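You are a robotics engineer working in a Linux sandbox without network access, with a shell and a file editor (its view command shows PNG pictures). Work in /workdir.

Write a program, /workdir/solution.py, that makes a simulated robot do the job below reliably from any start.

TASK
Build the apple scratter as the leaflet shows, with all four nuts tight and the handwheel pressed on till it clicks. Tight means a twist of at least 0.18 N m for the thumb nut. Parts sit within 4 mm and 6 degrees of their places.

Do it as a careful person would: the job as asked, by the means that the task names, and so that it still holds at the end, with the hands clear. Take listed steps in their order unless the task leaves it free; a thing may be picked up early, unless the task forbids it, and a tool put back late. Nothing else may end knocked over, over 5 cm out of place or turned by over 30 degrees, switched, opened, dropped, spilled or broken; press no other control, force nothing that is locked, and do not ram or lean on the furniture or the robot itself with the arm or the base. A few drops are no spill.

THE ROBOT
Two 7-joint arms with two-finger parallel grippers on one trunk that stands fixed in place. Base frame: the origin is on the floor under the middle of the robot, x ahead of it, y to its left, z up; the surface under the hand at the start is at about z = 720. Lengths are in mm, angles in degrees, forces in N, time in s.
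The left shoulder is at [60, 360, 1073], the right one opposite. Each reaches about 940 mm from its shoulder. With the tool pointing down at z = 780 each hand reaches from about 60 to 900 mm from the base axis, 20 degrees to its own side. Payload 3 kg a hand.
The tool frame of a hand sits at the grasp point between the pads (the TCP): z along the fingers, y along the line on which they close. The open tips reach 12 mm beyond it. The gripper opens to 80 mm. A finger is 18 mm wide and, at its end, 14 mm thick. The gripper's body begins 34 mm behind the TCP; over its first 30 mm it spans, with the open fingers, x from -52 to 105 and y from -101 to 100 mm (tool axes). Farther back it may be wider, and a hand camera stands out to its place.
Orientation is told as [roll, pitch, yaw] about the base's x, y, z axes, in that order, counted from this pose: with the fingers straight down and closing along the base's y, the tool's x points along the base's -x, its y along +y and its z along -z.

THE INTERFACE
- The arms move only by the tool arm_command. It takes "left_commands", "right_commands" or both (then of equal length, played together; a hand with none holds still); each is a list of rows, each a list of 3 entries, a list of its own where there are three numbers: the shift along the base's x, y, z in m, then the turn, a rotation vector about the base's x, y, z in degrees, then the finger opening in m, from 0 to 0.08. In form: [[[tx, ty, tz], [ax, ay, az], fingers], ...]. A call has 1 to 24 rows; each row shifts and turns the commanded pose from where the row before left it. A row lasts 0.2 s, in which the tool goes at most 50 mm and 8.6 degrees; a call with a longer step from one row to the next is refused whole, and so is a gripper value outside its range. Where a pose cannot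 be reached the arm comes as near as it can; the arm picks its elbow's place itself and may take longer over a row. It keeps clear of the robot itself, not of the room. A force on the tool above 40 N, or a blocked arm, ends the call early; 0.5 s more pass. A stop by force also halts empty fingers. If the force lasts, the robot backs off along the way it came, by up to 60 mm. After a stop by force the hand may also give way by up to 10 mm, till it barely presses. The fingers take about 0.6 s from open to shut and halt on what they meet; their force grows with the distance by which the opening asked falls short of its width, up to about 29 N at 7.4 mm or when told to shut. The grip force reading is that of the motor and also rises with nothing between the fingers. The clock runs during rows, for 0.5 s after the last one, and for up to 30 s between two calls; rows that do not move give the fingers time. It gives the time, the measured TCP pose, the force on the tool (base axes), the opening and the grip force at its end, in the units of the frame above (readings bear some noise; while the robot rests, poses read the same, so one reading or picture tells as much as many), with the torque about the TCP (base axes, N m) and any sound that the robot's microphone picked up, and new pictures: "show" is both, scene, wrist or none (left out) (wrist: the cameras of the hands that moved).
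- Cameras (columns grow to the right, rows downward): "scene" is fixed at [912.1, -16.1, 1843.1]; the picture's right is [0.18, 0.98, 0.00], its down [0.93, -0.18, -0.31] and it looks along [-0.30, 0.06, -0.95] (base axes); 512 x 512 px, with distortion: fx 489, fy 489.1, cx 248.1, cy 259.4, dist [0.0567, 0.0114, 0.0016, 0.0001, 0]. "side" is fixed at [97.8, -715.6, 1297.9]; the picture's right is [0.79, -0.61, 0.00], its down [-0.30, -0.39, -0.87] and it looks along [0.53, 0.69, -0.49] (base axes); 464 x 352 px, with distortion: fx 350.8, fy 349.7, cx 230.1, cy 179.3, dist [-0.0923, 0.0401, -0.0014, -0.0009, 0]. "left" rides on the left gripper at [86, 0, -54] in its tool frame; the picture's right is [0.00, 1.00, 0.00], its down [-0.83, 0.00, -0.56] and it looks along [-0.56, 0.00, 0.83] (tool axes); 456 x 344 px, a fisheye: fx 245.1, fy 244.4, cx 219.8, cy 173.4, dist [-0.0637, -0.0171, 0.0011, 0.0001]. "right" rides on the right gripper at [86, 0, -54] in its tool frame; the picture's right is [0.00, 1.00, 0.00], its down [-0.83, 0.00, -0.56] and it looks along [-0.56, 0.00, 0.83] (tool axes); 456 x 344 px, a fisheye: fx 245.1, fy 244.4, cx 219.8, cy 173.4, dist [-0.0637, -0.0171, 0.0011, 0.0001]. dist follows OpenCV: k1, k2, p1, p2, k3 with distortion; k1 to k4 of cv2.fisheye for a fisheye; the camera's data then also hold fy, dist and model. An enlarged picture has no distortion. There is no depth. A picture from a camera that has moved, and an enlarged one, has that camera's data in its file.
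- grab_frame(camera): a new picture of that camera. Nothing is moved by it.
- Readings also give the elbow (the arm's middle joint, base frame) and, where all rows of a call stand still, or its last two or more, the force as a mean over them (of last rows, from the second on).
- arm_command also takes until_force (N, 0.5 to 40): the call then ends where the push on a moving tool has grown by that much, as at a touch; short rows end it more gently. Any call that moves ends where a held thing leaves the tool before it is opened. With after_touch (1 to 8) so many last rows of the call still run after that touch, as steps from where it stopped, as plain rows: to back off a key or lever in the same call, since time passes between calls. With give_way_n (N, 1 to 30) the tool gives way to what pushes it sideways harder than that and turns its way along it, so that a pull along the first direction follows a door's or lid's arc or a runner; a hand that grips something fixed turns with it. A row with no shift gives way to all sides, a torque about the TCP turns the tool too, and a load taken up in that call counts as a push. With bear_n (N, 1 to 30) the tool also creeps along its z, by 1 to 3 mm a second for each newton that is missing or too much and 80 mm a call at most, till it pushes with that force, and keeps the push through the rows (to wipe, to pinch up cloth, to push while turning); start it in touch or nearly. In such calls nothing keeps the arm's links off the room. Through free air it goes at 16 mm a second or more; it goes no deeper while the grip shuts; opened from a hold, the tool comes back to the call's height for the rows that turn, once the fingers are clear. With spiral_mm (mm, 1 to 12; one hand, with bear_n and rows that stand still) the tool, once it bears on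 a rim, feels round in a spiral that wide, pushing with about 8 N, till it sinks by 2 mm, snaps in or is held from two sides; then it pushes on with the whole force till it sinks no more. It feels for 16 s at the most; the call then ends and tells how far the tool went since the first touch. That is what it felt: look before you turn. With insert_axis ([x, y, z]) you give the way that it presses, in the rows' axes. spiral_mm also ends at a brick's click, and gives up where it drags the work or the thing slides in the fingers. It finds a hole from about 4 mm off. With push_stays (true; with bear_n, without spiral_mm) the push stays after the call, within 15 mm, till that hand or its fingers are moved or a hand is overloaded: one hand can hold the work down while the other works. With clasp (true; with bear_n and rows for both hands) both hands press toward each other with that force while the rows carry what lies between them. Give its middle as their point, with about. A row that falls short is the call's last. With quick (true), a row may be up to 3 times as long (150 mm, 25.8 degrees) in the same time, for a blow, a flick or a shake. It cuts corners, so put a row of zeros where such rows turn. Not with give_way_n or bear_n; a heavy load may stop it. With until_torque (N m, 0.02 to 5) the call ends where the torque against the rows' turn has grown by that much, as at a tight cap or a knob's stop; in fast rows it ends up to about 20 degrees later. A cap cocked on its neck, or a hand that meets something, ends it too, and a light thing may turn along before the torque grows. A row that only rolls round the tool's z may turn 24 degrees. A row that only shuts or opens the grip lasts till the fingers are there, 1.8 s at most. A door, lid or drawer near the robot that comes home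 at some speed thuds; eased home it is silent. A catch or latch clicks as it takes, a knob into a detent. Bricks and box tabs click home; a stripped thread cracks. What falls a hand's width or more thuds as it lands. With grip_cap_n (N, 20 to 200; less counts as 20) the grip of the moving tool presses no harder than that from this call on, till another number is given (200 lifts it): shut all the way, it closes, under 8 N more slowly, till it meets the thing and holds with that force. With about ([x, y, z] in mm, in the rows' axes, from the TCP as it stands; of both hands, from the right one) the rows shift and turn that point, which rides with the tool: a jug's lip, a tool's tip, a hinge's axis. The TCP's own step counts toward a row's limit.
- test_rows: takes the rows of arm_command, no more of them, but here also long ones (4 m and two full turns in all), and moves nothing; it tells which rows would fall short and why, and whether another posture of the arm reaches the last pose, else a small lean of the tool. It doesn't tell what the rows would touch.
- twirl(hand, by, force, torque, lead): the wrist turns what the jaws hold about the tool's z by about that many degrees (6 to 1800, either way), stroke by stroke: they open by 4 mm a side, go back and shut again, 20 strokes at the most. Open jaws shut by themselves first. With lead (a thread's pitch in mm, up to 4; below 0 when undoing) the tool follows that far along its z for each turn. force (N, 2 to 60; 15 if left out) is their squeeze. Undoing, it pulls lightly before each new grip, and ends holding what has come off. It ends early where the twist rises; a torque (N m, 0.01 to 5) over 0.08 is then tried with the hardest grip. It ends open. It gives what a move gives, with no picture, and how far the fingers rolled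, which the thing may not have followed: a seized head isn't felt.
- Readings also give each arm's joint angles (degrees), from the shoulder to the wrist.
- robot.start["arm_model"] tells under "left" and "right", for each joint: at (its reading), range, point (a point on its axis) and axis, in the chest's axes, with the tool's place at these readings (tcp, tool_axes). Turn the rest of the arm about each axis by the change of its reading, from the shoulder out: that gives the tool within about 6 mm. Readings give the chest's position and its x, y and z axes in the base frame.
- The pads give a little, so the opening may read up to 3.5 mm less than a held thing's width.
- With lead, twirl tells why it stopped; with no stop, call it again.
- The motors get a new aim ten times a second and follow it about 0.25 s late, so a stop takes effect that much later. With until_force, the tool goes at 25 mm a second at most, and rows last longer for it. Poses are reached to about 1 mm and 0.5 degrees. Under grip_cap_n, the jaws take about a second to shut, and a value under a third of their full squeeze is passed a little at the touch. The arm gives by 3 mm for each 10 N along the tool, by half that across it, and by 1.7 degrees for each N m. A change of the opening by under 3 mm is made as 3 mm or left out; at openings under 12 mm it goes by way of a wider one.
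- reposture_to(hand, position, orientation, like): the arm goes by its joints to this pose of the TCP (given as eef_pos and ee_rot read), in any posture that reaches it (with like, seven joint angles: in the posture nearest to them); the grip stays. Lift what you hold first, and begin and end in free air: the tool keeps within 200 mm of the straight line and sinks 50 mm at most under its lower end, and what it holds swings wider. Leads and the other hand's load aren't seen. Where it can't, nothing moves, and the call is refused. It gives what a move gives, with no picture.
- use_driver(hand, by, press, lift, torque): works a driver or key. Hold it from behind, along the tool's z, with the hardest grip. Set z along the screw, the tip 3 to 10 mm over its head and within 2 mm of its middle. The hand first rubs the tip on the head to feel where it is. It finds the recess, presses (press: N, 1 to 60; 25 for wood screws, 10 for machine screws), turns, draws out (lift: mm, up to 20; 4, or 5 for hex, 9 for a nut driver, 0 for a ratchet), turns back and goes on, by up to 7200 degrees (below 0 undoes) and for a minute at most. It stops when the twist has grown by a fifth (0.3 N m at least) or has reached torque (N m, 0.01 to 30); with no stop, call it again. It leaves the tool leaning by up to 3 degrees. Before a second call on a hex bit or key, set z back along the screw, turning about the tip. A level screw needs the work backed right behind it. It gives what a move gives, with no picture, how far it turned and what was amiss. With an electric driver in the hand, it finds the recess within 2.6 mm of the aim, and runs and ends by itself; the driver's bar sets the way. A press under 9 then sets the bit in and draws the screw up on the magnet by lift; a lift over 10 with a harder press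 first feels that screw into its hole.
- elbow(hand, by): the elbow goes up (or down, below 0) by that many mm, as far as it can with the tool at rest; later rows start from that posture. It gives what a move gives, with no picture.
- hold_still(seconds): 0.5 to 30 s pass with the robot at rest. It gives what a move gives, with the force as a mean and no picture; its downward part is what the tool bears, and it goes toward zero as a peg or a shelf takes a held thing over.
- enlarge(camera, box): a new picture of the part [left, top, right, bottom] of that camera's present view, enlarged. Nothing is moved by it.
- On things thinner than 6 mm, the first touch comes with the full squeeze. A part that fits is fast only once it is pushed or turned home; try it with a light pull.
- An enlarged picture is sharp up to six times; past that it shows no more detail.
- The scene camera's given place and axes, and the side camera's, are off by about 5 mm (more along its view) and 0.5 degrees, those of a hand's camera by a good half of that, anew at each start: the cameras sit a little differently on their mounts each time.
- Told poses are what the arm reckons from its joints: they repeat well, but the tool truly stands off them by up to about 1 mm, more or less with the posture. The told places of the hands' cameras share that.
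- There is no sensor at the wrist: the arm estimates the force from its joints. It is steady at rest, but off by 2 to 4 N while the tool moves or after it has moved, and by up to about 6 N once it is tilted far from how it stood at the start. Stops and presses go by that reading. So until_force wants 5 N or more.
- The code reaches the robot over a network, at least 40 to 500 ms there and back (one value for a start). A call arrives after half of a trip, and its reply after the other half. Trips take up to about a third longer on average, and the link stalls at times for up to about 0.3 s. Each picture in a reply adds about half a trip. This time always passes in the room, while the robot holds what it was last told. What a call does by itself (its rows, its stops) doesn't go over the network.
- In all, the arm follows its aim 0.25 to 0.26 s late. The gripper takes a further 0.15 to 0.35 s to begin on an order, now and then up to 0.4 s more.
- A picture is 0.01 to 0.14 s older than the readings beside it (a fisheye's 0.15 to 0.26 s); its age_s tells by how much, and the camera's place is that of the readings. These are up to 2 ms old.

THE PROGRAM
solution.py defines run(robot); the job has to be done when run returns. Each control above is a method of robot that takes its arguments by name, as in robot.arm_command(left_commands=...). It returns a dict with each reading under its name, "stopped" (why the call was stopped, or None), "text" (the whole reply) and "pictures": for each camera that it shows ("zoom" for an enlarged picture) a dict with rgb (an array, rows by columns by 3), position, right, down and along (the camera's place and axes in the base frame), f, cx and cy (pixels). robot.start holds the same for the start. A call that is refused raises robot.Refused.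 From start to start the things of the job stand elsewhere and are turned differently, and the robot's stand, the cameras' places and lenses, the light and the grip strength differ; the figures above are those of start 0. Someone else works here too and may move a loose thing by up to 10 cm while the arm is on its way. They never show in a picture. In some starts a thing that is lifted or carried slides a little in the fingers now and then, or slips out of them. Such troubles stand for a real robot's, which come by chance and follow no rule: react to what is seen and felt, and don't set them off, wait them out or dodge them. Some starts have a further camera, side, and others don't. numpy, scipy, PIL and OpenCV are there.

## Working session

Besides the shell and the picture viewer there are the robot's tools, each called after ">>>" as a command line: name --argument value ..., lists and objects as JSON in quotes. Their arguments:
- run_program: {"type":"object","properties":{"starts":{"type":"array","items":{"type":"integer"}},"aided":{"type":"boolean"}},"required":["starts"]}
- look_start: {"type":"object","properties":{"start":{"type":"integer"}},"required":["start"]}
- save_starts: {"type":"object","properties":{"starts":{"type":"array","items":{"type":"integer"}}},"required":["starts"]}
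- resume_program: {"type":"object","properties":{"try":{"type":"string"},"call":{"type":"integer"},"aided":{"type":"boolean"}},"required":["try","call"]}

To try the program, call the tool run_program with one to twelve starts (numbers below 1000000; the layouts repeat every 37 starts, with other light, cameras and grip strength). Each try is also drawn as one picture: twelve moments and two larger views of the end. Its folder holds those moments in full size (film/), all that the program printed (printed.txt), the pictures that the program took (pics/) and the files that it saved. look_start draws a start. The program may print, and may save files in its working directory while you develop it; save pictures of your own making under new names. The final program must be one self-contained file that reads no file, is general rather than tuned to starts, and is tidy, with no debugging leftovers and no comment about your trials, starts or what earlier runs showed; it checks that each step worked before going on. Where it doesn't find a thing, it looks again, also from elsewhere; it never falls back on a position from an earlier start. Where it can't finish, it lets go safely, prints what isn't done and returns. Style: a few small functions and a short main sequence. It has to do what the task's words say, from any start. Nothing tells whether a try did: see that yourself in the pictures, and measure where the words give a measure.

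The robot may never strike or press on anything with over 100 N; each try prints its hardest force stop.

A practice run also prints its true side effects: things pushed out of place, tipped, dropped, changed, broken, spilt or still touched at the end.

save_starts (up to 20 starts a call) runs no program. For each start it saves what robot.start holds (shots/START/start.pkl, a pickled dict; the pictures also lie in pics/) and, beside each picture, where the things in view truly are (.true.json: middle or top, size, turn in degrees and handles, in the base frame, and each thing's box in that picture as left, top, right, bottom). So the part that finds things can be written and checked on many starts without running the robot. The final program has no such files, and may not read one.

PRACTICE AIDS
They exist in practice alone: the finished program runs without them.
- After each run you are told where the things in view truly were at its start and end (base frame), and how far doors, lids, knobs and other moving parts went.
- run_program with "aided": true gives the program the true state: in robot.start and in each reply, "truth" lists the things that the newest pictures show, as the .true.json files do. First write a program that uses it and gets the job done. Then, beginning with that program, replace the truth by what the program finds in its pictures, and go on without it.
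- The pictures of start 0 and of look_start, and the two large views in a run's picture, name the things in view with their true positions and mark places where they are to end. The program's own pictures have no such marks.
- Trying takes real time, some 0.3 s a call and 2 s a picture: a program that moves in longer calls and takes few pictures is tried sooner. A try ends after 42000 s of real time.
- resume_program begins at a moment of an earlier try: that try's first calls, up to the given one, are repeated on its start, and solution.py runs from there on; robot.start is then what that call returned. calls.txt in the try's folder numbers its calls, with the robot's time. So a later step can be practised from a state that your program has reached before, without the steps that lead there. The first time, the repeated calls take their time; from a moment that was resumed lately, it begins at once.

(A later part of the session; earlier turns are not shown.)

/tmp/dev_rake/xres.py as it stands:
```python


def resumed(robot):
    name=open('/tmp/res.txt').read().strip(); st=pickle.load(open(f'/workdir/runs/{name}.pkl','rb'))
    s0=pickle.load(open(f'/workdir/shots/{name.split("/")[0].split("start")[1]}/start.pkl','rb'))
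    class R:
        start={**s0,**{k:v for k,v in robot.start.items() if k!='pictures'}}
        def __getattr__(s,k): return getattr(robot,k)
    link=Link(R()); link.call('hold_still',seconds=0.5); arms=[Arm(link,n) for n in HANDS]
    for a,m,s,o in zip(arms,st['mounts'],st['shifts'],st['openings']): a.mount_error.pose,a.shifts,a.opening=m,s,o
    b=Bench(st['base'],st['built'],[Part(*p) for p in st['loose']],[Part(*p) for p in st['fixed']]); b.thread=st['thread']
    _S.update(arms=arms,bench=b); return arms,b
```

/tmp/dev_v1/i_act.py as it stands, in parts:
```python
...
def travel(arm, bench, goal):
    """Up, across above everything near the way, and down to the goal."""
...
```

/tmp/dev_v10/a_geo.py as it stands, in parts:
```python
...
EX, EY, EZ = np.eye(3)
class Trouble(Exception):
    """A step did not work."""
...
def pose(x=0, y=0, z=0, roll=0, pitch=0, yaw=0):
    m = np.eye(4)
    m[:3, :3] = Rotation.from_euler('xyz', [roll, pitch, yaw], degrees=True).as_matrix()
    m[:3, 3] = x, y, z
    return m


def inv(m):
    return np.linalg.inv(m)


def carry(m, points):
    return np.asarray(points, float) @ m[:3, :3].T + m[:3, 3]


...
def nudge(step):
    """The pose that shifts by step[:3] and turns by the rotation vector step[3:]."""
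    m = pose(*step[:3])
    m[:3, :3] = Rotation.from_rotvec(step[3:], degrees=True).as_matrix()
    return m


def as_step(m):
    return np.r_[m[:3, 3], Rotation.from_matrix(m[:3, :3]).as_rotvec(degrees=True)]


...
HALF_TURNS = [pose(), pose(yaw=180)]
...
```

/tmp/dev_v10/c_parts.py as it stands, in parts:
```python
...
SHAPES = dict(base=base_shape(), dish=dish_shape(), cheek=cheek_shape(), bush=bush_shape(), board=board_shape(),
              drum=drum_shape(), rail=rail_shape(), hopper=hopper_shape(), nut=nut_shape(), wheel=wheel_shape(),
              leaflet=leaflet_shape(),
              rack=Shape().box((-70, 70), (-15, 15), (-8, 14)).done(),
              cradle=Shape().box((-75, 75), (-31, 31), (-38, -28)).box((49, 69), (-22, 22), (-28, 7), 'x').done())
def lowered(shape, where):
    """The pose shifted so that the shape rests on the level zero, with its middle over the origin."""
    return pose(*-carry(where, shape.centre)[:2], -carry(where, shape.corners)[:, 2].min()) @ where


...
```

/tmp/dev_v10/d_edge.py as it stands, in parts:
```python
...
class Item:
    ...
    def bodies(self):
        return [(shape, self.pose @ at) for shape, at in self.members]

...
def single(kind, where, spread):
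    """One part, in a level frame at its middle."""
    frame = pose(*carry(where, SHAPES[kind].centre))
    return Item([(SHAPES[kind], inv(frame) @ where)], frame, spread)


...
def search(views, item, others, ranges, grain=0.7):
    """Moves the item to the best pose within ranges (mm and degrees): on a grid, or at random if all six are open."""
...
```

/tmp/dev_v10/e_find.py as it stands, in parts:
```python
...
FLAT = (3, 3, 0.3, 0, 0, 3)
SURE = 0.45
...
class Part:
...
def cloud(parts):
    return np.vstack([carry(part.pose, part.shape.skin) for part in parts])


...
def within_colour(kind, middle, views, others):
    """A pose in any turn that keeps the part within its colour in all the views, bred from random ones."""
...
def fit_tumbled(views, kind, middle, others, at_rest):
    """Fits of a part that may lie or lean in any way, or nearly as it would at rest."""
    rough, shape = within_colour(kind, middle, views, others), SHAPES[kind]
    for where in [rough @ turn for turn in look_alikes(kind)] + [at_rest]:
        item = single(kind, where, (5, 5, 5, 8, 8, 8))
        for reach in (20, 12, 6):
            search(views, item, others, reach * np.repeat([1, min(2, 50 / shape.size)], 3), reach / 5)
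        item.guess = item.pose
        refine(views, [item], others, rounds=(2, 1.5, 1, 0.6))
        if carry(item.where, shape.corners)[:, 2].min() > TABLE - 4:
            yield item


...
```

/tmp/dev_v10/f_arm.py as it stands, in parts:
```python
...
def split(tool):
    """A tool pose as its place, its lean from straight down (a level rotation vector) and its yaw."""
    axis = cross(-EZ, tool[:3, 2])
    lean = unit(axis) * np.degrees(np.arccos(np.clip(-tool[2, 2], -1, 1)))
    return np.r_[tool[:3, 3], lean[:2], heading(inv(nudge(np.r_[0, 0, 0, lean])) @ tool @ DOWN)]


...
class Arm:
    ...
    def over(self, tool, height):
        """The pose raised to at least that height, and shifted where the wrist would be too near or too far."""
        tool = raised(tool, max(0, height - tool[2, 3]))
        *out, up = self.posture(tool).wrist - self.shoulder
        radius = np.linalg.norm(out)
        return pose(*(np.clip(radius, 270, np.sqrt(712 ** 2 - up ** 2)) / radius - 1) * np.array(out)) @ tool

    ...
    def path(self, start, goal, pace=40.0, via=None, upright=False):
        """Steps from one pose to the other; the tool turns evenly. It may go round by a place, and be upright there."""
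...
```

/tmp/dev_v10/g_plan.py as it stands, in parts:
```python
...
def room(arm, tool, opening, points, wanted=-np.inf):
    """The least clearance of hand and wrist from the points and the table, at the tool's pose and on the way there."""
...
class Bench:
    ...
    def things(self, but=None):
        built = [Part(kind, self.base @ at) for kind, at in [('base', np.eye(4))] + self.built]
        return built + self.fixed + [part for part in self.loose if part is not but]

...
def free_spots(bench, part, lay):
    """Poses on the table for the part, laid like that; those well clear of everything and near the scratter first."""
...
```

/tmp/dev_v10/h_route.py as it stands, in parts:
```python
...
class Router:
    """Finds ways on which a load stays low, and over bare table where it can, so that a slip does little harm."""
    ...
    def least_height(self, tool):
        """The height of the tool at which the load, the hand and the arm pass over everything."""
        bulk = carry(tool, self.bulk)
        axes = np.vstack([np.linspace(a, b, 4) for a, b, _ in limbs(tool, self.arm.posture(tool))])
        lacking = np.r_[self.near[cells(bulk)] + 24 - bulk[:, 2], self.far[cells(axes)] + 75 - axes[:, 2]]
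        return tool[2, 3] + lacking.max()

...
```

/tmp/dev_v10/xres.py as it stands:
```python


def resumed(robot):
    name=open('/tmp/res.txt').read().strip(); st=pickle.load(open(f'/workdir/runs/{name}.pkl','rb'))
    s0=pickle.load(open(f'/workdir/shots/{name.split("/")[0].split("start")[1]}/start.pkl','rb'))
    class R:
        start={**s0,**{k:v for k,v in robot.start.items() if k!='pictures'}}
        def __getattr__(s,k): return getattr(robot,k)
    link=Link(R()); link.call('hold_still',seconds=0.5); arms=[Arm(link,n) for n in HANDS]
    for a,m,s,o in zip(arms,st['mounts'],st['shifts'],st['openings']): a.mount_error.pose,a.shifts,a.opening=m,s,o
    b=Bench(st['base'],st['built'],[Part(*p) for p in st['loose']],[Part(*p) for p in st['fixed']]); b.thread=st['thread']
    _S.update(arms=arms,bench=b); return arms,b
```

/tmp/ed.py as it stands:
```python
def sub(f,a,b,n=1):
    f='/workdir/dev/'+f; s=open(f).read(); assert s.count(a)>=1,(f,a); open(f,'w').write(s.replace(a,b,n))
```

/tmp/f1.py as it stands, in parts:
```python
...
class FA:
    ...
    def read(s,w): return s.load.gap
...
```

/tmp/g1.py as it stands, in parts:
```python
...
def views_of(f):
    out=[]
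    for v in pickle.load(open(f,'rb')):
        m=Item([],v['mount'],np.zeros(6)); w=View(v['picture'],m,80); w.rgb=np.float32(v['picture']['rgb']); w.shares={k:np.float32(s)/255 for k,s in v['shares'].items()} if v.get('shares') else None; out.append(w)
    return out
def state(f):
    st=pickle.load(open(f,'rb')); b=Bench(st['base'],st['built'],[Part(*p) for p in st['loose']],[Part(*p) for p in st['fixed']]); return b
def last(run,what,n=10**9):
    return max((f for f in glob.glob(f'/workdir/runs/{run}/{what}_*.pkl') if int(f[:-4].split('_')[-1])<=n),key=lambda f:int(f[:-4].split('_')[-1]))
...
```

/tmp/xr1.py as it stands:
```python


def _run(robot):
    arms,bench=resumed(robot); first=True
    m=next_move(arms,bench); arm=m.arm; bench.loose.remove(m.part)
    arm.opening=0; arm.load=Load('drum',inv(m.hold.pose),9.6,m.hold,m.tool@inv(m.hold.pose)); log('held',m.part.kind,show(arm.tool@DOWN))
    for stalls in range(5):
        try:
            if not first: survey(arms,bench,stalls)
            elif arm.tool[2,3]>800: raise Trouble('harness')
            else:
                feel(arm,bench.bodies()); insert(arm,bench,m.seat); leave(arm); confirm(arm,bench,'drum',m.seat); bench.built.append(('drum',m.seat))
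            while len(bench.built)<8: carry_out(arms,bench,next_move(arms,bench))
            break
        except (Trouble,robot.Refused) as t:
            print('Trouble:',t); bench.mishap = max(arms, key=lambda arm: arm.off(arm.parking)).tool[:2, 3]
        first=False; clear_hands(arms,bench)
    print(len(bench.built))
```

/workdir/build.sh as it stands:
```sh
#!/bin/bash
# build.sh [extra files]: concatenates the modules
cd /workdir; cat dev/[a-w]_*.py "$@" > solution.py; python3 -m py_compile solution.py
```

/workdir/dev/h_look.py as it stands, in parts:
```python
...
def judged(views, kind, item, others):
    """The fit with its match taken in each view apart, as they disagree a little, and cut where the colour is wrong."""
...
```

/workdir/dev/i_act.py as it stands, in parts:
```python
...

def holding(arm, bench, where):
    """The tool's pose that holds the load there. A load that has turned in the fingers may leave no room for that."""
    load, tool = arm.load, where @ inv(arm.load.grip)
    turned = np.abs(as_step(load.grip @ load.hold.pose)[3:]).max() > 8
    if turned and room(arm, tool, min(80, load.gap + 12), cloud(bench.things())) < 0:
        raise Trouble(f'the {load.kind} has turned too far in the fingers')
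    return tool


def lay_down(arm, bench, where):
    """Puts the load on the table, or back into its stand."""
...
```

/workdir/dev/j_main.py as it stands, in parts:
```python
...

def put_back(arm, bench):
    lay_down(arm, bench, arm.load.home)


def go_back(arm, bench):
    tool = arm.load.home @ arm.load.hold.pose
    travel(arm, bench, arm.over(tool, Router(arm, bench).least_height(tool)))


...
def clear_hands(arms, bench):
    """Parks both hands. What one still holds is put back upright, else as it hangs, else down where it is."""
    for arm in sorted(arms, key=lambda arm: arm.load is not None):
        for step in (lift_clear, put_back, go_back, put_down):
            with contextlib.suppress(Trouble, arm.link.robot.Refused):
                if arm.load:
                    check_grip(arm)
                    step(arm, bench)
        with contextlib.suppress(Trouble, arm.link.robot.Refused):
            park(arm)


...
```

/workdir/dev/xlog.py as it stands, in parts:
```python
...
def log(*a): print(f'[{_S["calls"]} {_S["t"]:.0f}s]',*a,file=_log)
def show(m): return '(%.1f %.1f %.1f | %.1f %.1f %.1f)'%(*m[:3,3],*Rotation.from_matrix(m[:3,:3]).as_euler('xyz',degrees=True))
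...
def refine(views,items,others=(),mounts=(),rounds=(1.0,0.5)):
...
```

View /tmp/v.png

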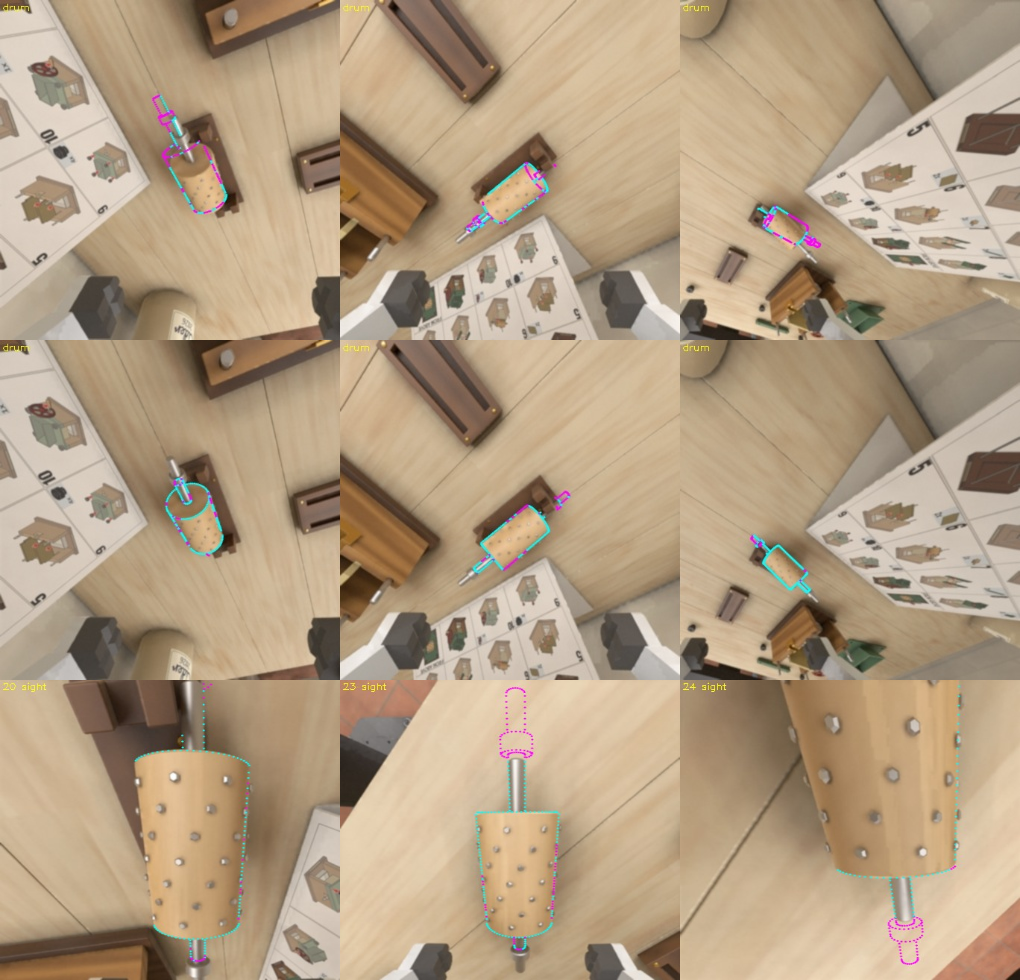

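```bash
cd /workdir; cat > /tmp/e3.py <<'E'
exec(open('/tmp/ed.py').read())
sub('i_act.py','''def holding(arm, bench, where):
    """The tool's pose that holds the load there. A load that has turned in the fingers may leave no room for that."""
    load, tool = arm.load, where @ inv(arm.load.grip)
    turned = np.abs(as_step(load.grip @ load.hold.pose)[3:]).max() > 8
    if turned and room(arm, tool, min(80, load.gap + 12), cloud(bench.things())) < 0:
        raise Trouble(f'the {load.kind} has turned too far in the fingers')
    return tool
''','''def cramped(arm, bench, where):
    """Whether the load has turned so far in the fingers that the hand has no room to hold it there."""
    load = arm.load
    turned = np.abs(as_step(load.grip @ load.hold.pose)[3:]).max() > 8
    return turned and room(arm, where @ inv(load.grip), min(80, load.gap + 12), cloud(bench.things())) < 0


def holding(arm, bench, where):
    """The tool's pose that holds the load there."""
    if cramped(arm, bench, where):
        raise Trouble(f'the {arm.load.kind} has turned too far in the fingers')
    return where @ inv(arm.load.grip)
''')
sub('j_main.py','''def put_back(arm, bench):
    lay_down(arm, bench, arm.load.home)


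def go_back(arm, bench):
    tool = arm.load.home @ arm.load.hold.pose
    travel(arm, bench, arm.over(tool, Router(arm, bench).least_height(tool)))
''','''def put_back(arm, bench):
    """Lays the load where it came from, or on a free spot if the hand has no room for that."""
    part = Part(arm.load.kind, arm.load.home)
    spots = itertools.chain([part.pose], free_spots(bench, part, lowered(part.shape, part.pose)))
    lay_down(arm, bench, next((spot for spot in spots if not cramped(arm, bench, spot)), part.pose))
''')
sub('j_main.py','(lift_clear, put_back, go_back, put_down)','(lift_clear, put_back, put_down)')
sub('j_main.py','What one still holds is put back upright, else as it hangs, else down where it is.','What one still holds is put back, or else down where it is.')
E
python3 /tmp/e3.py
cat > /tmp/t1.py <<'E'
exec(open('/tmp/p6.py').read()); exec(open('/tmp/g1.py').read())
import warnings; warnings.simplefilter('ignore')
run='057_start137'
for n in (66,121,203,260,345,540):
    b=state(last(run,'state',n)); v=views_of(f'/workdir/runs/{run}/close_{n}.pkl'); others=b.bodies()
    rest=pose(858,170,758,yaw=-90); mid=carry(rest,SHAPES['drum'].centre)
    out=[]
    for flip in HALF_TURNS:
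      for t in (pose(pitch=22),pose(pitch=-22)):
        shape=SHAPES['drum']; t0=time.time()
        item = single('drum', rest@flip@t, (5, 5, 5, 8, 8, 8))
        for reach in (20, 12, 6): search(v, item, others, reach * np.repeat([1, min(2, 50 / shape.size)], 3), reach / 5)
        item.guess = item.pose
        refine(v, [item], others, rounds=(2, 1.5, 1, 0.6)); m=item.match
        out.append('%s %.2f %.2f low %.0f'%(show(item.where),m,judged(v,'drum',item,others).match,carry(item.where, shape.corners)[:, 2].min()))
    print(n,'%.1fs'%(time.time()-t0),*out,sep='\n    ')
    print('    rough',show(within_colour('drum',mid,v,others)))
E
python3 /tmp/t1.py
```

```text
66
    0.6s
    (857.1 166.8 768.1 | 3.48 21.61 -81.31) 0.36 0.32 low 723
    (855.5 168.8 771.8 | 5.33 -26.75 -98.58) 0.70 0.64 low 727
    (855.5 168.9 771.7 | -3.69 26.83 81.77) 0.62 0.63 low 718
    (861.0 163.6 757.0 | 2.99 -19.57 97.96) 0.35 0.28 low 716
    rough (804.9 51.7 870.7 | -96.79 -10.96 144.98)
121
    0.6s
    (854.5 166.3 767.7 | 5.95 13.75 -82.34) 0.35 0.28 low 731
    (856.3 168.4 771.3 | 6.21 -26.96 -99.08) 0.65 0.58 low 727
    (855.0 168.8 771.0 | -3.25 26.87 82.72) 0.58 0.53 low 717
    (861.4 155.7 752.5 | -9.30 -21.79 102.09) 0.34 0.25 low 711
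    rough (831.6 39.0 870.8 | -123.70 -63.97 153.26)
203
    0.7s
    (860.5 176.2 749.4 | 6.66 16.85 -80.89) 0.37 0.31 low 710
    (856.0 166.2 769.7 | 1.92 -29.06 -99.36) 0.63 0.63 low 724
    (855.6 165.6 769.5 | -7.00 31.02 81.49) 0.59 0.60 low 709
    (858.5 163.3 754.7 | -6.67 -25.71 101.78) 0.34 0.28 low 711
    rough (805.8 43.5 873.3 | 171.59 3.45 174.05)
260
    0.5s
    (859.4 163.9 757.9 | -5.50 7.12 -83.31) 0.37 0.34 low 726
    (854.7 168.4 771.4 | 1.60 -26.96 -97.79) 0.63 0.59 low 727
    (854.6 168.3 771.5 | -1.22 27.27 82.70) 0.59 0.60 low 717
    (865.9 160.7 747.6 | -1.07 -10.52 100.74) 0.34 0.29 low 713
    rough (823.2 27.9 897.8 | 6.72 -42.12 110.91)
345
    0.7s
    (858.7 181.1 764.7 | 11.06 17.53 -87.91) 0.38 0.27 low 726
    (855.5 167.9 771.8 | -0.85 -26.55 -98.80) 0.72 0.66 low 727
    (855.2 168.0 771.5 | 3.69 26.73 81.68) 0.63 0.57 low 718
    (854.8 164.9 766.7 | 3.54 -11.31 87.60) 0.35 0.27 low 731
    rough (844.3 32.2 840.0 | -91.19 68.29 -15.21)
540
    0.6s
    (858.9 165.5 759.1 | 1.27 6.01 -83.60) 0.36 0.32 low 727
    (855.3 168.4 770.6 | 1.40 -26.84 -98.22) 0.66 0.58 low 726
    (855.2 168.5 770.5 | -5.84 27.07 82.09) 0.62 0.62 low 716
    (853.6 164.6 758.3 | 3.55 -6.64 90.99) 0.35 0.19 low 726
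    rough (1014.9 226.7 863.2 | 48.02 56.32 -30.88)
```

```bash
cd /workdir; cat > /tmp/e4.py <<'E'
exec(open('/tmp/ed.py').read())
sub('e_find.py','''    """Fits of a part that may lie or lean in any way, or nearly as it would at rest."""
    rough, shape = within_colour(kind, middle, views, others), SHAPES[kind]
    for where in [rough @ turn for turn in look_alikes(kind)] + [at_rest]:
''','''    """Fits of a part that may lie in any way, or lean not far from how it would be at rest."""
    rough, shape = within_colour(kind, middle, views, others), SHAPES[kind]
    leans = [nudge(np.r_[shape.centre, 22 * axis]) @ pose(*-shape.centre)
             for axis in (0 * EZ, EX, -EX, EY, -EY, EZ, -EZ) if abs(at_rest[2, :3] @ axis) < 0.7]
    starts = [at_rest @ turn @ lean for turn in HALF_TURNS for lean in leans]
    for where in starts + [rough @ turn for turn in look_alikes(kind)]:
''')
E
python3 /tmp/e4.py
cat > /tmp/t2.py <<'E'
exec(open('/tmp/p6.py').read()); exec(open('/tmp/g1.py').read())
import re,warnings; warnings.simplefilter('ignore')
C=[]
for f in sorted(glob.glob('/workdir/runs/0[2345]*_start*/log.txt')):
    run=f.split('/')[-2]; seen=set()
    if int(run[:3])<28: continue
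    for l in open(f):
        m=re.search(r'^\[(\d+) .*BEST (\w+) \((.*?)\) m=([\d.]+)',l)
        if m and 0.28<float(m.group(4))<0.72 and os.path.exists(f'/workdir/runs/{run}/close_{m.group(1)}.pkl'):
            v=[float(x) for x in m.group(3).replace('|','').split()]; key=(m.group(2),round(v[0]/30),round(v[1]/30))
            w=pose(*v)
            if key not in seen and np.abs(w[2,:3]).max()>0.9995: seen.add(key); C.append((run,int(m.group(1)),m.group(2),w,float(m.group(4))))
part=int(sys.argv[1]); print(len(C))
look_alikes=lambda k:[]; within_colour=lambda *a:None
for run,n,kind,w,m0 in C[part::2]:
    b=state(last(run,'state',n)); v=views_of(f'/workdir/runs/{run}/close_{n}.pkl'); others=b.bodies(); t=time.time()
    if not v[0].shares: continue
    m1=judged(v,kind,single(kind,w,FLAT),others).match
    R=[judged(v,kind,i,others) for i in fit_tumbled(v,kind,None,others,w)]; r=max(R,key=lambda i:i.match,default=None)
    if r and r.match>max(m0,SURE)+0.07: print(run,n,kind,show(w),m0,'%.2f'%m1,'->',show(r.where),'%.2f'%r.match,'%.0fs'%(time.time()-t),flush=True)
E
export OMP_NUM_THREADS=1 OPENBLAS_NUM_THREADS=1; (timeout 560 python3 /tmp/t2.py 0 > /tmp/o0.txt &  timeout 560 python3 /tmp/t2.py 1 > /tmp/o1.txt; wait); cat /tmp/o0.txt /tmp/o1.txt
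```

```text
41
035_start200 663 cheek (672.7 203.8 730.2 | -89.90 -90.00 0.00) 0.61 0.61 -> (674.1 205.7 730.7 | 1.08 -78.89 -91.21) 0.85 5s
035_start202 173 nut (520.4 -289.7 733.2 | 112.20 -90.00 0.00) 0.66 0.74 -> (520.5 -289.7 733.4 | -88.81 74.84 -156.65) 0.74 6s
035_start206 157 cheek (326.3 37.6 730.3 | 95.00 -90.00 0.00) 0.52 0.52 -> (328.0 34.6 732.0 | -0.26 73.43 -84.70) 0.77 6s
035_start208 1541 board (608.8 174.9 724.2 | 90.00 0.00 -19.80) 0.6 0.66 -> (609.8 175.9 731.5 | 91.83 5.21 -20.49) 0.80 5s
035_start210 785 cheek (466.3 72.6 730.4 | -106.20 -90.00 0.00) 0.5 0.56 -> (474.4 73.8 731.4 | 0.31 -67.68 -106.61) 0.76 5s
035_start211 371 cheek (587.7 -97.7 758.7 | -124.60 -90.00 0.00) 0.46 0.42 -> (586.9 -105.6 775.6 | 118.36 -89.53 116.97) 0.74 7s
035_start211 578 cheek (588.0 -110.0 765.5 | -55.40 90.00 0.00) 0.38 0.39 -> (587.3 -106.1 775.2 | 123.45 -89.78 111.81) 0.72 7s
035_start211 1059 cheek (596.5 -1.3 745.0 | 86.00 90.00 0.00) 0.42 0.42 -> (596.4 -4.9 764.9 | -87.02 -67.88 179.00) 0.80 6s
056_start137 51 drum (840.9 178.6 755.7 | 0.00 0.00 -89.70) 0.6 0.68 -> (840.7 178.5 755.0 | 2.98 -0.46 -89.65) 0.74 6s
057_start137 402 drum (855.0 174.1 747.9 | 0.00 0.00 -101.20) 0.31 0.31 -> (855.6 167.4 770.6 | -7.71 -26.41 -98.74) 0.61 6s
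41
035_start208 981 board (598.7 271.8 727.4 | 0.00 0.00 -0.30) 0.53 0.55 -> (598.8 259.7 727.6 | -8.68 -0.18 -0.48) 0.87 5s
035_start208 1592 board (596.2 254.7 724.1 | 90.00 0.00 -2.10) 0.54 0.56 -> (596.1 252.9 743.3 | 104.11 0.49 -1.96) 0.85 5s
035_start209 1701 board (549.9 322.3 727.9 | 0.00 0.00 -0.10) 0.5 0.52 -> (551.1 309.9 728.7 | 9.03 0.70 179.79) 0.81 4s
035_start210 148 cheek (547.5 180.8 720.1 | 0.00 0.00 82.50) 0.35 0.35 -> (547.4 147.6 726.7 | -0.21 40.11 76.40) 0.69 6s
035_start210 735 cheek (528.2 114.0 748.9 | -71.40 90.00 0.00) 0.53 0.53 -> (530.5 111.6 730.5 | -0.97 76.95 72.47) 0.80 5s
035_start211 504 cheek (647.4 -19.8 758.2 | 55.50 -90.00 0.00) 0.43 0.44 -> (644.4 -23.4 774.8 | -29.39 -89.39 84.79) 0.81 7s
055_start137 57 drum (839.8 179.1 757.6 | 0.00 0.00 -89.60) 0.61 0.61 -> (839.9 179.2 756.8 | 21.28 -0.08 -89.66) 0.69 6s
057_start137 66 drum (860.7 165.8 758.0 | 0.00 0.00 -88.00) 0.35 0.35 -> (855.5 168.8 771.8 | 4.07 -26.74 -98.56) 0.64 5s
```

```bash
cd /workdir; ./build.sh dev/xlog.py dev/xres.py /tmp/xr1.py; cat /tmp/res.txt
```

```text
049_start137/state_517
```

>>> resume_program --try "049_start137" --call 529

```text
start 137: the program ran to its end; ended at 1257 s after 90 calls; force stops 0; side effects: none; picture: runs/058_start137/film.png
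truly, at the start (base frame, mm): scratter base middle [683.0, -38.0, 801.0], turned -91.0 degrees; pulp dish middle [401.0, 179.0, 735.0], turned 74.0 degrees; oak cheek middle [593.0, 86.0, 770.0], turned -97.0 degrees; top rail middle [704.0, -164.0, 731.0], turned 88.0 degrees; bronze bush middle [797.0, -229.0, 733.0], turned -161.0 degrees; oak cheek middle [648.0, 164.0, 770.0], turned 92.0 degrees; top rail middle [528.0, -183.0, 731.0], turned 178.0 degrees; bronze bush middle [465.0, -457.0, 733.0], turned -134.0 degrees; breast board middle [650.0, 250.0, 768.0], turned 0.0 degrees; breast board middle [650.0, 210.0, 768.0], turned 0.0 degrees; studded drum middle [841.0, 159.0, 758.0], turned 180.0 degrees; green hopper middle [692.0, -376.0, 751.0], turned 14.0 degrees; thumb nut middle [834.0, -25.0, 731.0], turned 92.0 degrees; thumb nut middle [829.0, -163.0, 731.0], turned -3.0 degrees; thumb nut middle [914.0, 249.0, 731.0], turned 76.0 degrees; thumb nut middle [520.0, 25.0, 731.0], turned -68.0 degrees
truly, at the end (base frame, mm): scratter base middle [684.0, -38.0, 801.0], turned -91.0 degrees; pulp dish middle [684.0, -38.0, 750.0], turned -91.0 degrees; oak cheek middle [683.0, -98.0, 790.0], turned -91.0 degrees; top rail middle [421.0, -100.0, 731.0], turned 180.0 degrees; bronze bush middle [683.0, -98.0, 827.0], turned 89.0 degrees; oak cheek middle [685.0, 23.0, 790.0], turned 89.0 degrees; top rail middle [528.0, -183.0, 731.0], turned 178.0 degrees; bronze bush middle [685.0, 23.0, 827.0], turned -91.0 degrees; breast board middle [645.0, -37.0, 820.0], turned -91.0 degrees; breast board middle [722.0, -38.0, 820.0], turned -92.0 degrees; studded drum middle [684.0, -54.0, 833.0], turned 179.0 degrees; green hopper middle [692.0,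 -376.0, 751.0], turned 14.0 degrees; thumb nut middle [400.0, -300.0, 731.0], turned -105.0 degrees; thumb nut middle [638.0, -198.0, 731.0], turned -94.0 degrees; thumb nut middle [484.0, 321.0, 731.0], turned -104.0 degrees; thumb nut middle [520.0, 25.0, 731.0], turned -68.0 degrees
Trouble: the drum has turned too far in the fingers
8
```

```bash
cd /workdir; for d in $(ls -d runs/*_start137 | tail -1); do echo $d; cat $d/log.txt | cut -c1-230; done
```

```text
runs/058_start137
[1 1083s] held drum (841.1 77.0 780.3 | 20.1 -0.5 -89.1)
[2 1083s]    #1 feel gap 9.6 [-2.82 -0.08 -1.64  0.03 -7.61 -0.62] m=0.65/0.16
[6 1094s]    #2 feel gap 9.6 [  2.42   0.36   0.15  -0.03 -11.45   0.18] m=0.75/0.21
[8 1096s]    #3 feel gap 9.6 [ 0.33 -0.13 -0.54  0.01 -1.37 -0.06] m=0.76/0.21
[14 1112s]    #4 feel gap 9.6 [-1.08  0.21  0.79 -0.03  0.93  0.16] m=0.84/0.21
[19 1123s]       arm_command in ['lay_down'] STOP stopped in row 8 (left hand): the force on the tool changed by as much as was asked; the commanded pose now lies on the row's line, as far along as the tool got heard None F [-0.9,
[22 1127s]    #5 sight [ 1.12 -2.73 -0.18  0.   -0.    1.81] m=0.71/0.40
[47 1172s]    #6 relocate [-0.31  0.03  0.18  0.    0.    0.11] m=0.67/1.52
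[47 1172s]    #7 relocate [-0.31  0.03  0.18  0.    0.    0.11] m=0.67/1.52
[47 1172s] FOUND [] built 7 base (684.0 -37.1 719.3 | 0.0 0.0 -90.9) hopper(693,-375,14) rail(528,-183,178) nut(521,24,0) rail(420,-99,0) nut(638,-198,45) nut(484,321,180) nut(399,-300,45) wheel(499,-358,-45) drum(370,126,47) leaf
[47 1172s] FIT drum left score 5.7 from (370.2 125.6 746.8 | 0.0 -0.0 46.9) tool (440.5 200.8 746.8 | 20.0 -0.0 46.9) open 30 l0 o0 c0 t0 to (684.0 -37.1 832.3 | 10.0 0.0 -90.9)
[50 1187s]       drift 31 -> 1 z 872 [ 24.   7.   1. 141.  -8.  51.  78.] [ 25.   7.   0. 141.  -8.  51.  78.]
[52 1189s]    #8 sight [ 0.25  0.44  0.02  0.   -0.   -0.27] m=0.69/0.31
[61 1204s]    #9 feel gap 9.4 [ 0.85  0.48 -0.01 -0.   -1.08 -0.05] m=0.71/0.13
[67 1218s]    #10 feel gap 9.4 [ 0.68 -0.18 -0.25  0.   -0.21 -0.05] m=0.73/0.13
[72 1227s]    #11 aim [ 0.26 -0.42 -0.37  0.02 -0.    0.22] m=0.75/0.05 [ 0.1   0.08  0.   -0.   -0.25  0.05] m=0.71/0.13
[77 1236s]    #12 aim [ 0.29 -0.02 -0.01  0.01 -0.   -0.  ] m=0.73/0.05 [-0.05 -0.01 -0.24 -0.   -0.11 -0.02] m=0.72/0.13
[81 1243s]    #13 aim [-0.02  0.11  0.14  0.01 -0.01 -0.02] m=0.72/0.05 [-0.03 -0.08 -0.24 -0.   -0.07 -0.05] m=0.70/0.13
[85 1250s]    #14 feel gap 9.4 [ 0.04  0.07 -0.09  0.   -0.22 -0.01] m=0.71/0.13
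[85 1250s]       off seat [-0.19  5.57 31.25 -0.   -0.2   0.03] F [-1.0, -3.5, -0.5]
[87 1252s]    #15 feel gap 9.4 [ 0.3   0.13 -0.08 -0.    0.26  0.06] m=0.74/0.12
[87 1252s]       off seat [-0.28  0.24  0.65 -0.    0.18  0.06] F [-0.1, -2.4, 2.6]
[90 1257s]    #16 confirm [-0.16 -0.38 -0.36  0.02 -0.01  0.07] m=0.72/0.12 [ 0.18  0.37 -0.62  0.12 -0.    0.13] m=0.76/0.24
[90 1257s] END cpu 17
```

```bash
cd /workdir; ./build.sh; cp solution.py /tmp/solution_v11.py; rm -rf /tmp/dev_v11; cp -r dev /tmp/dev_v11; wc -l solution.py; awk 'length>120' solution.py | wc -l; python3 -m pyflakes solution.py 2>&1 | head; grep -nE "open\(|pickle|truth|xlog|TODO" solution.py
```

```text
2161 solution.py
0
python3.13: No module named pyflakes
```

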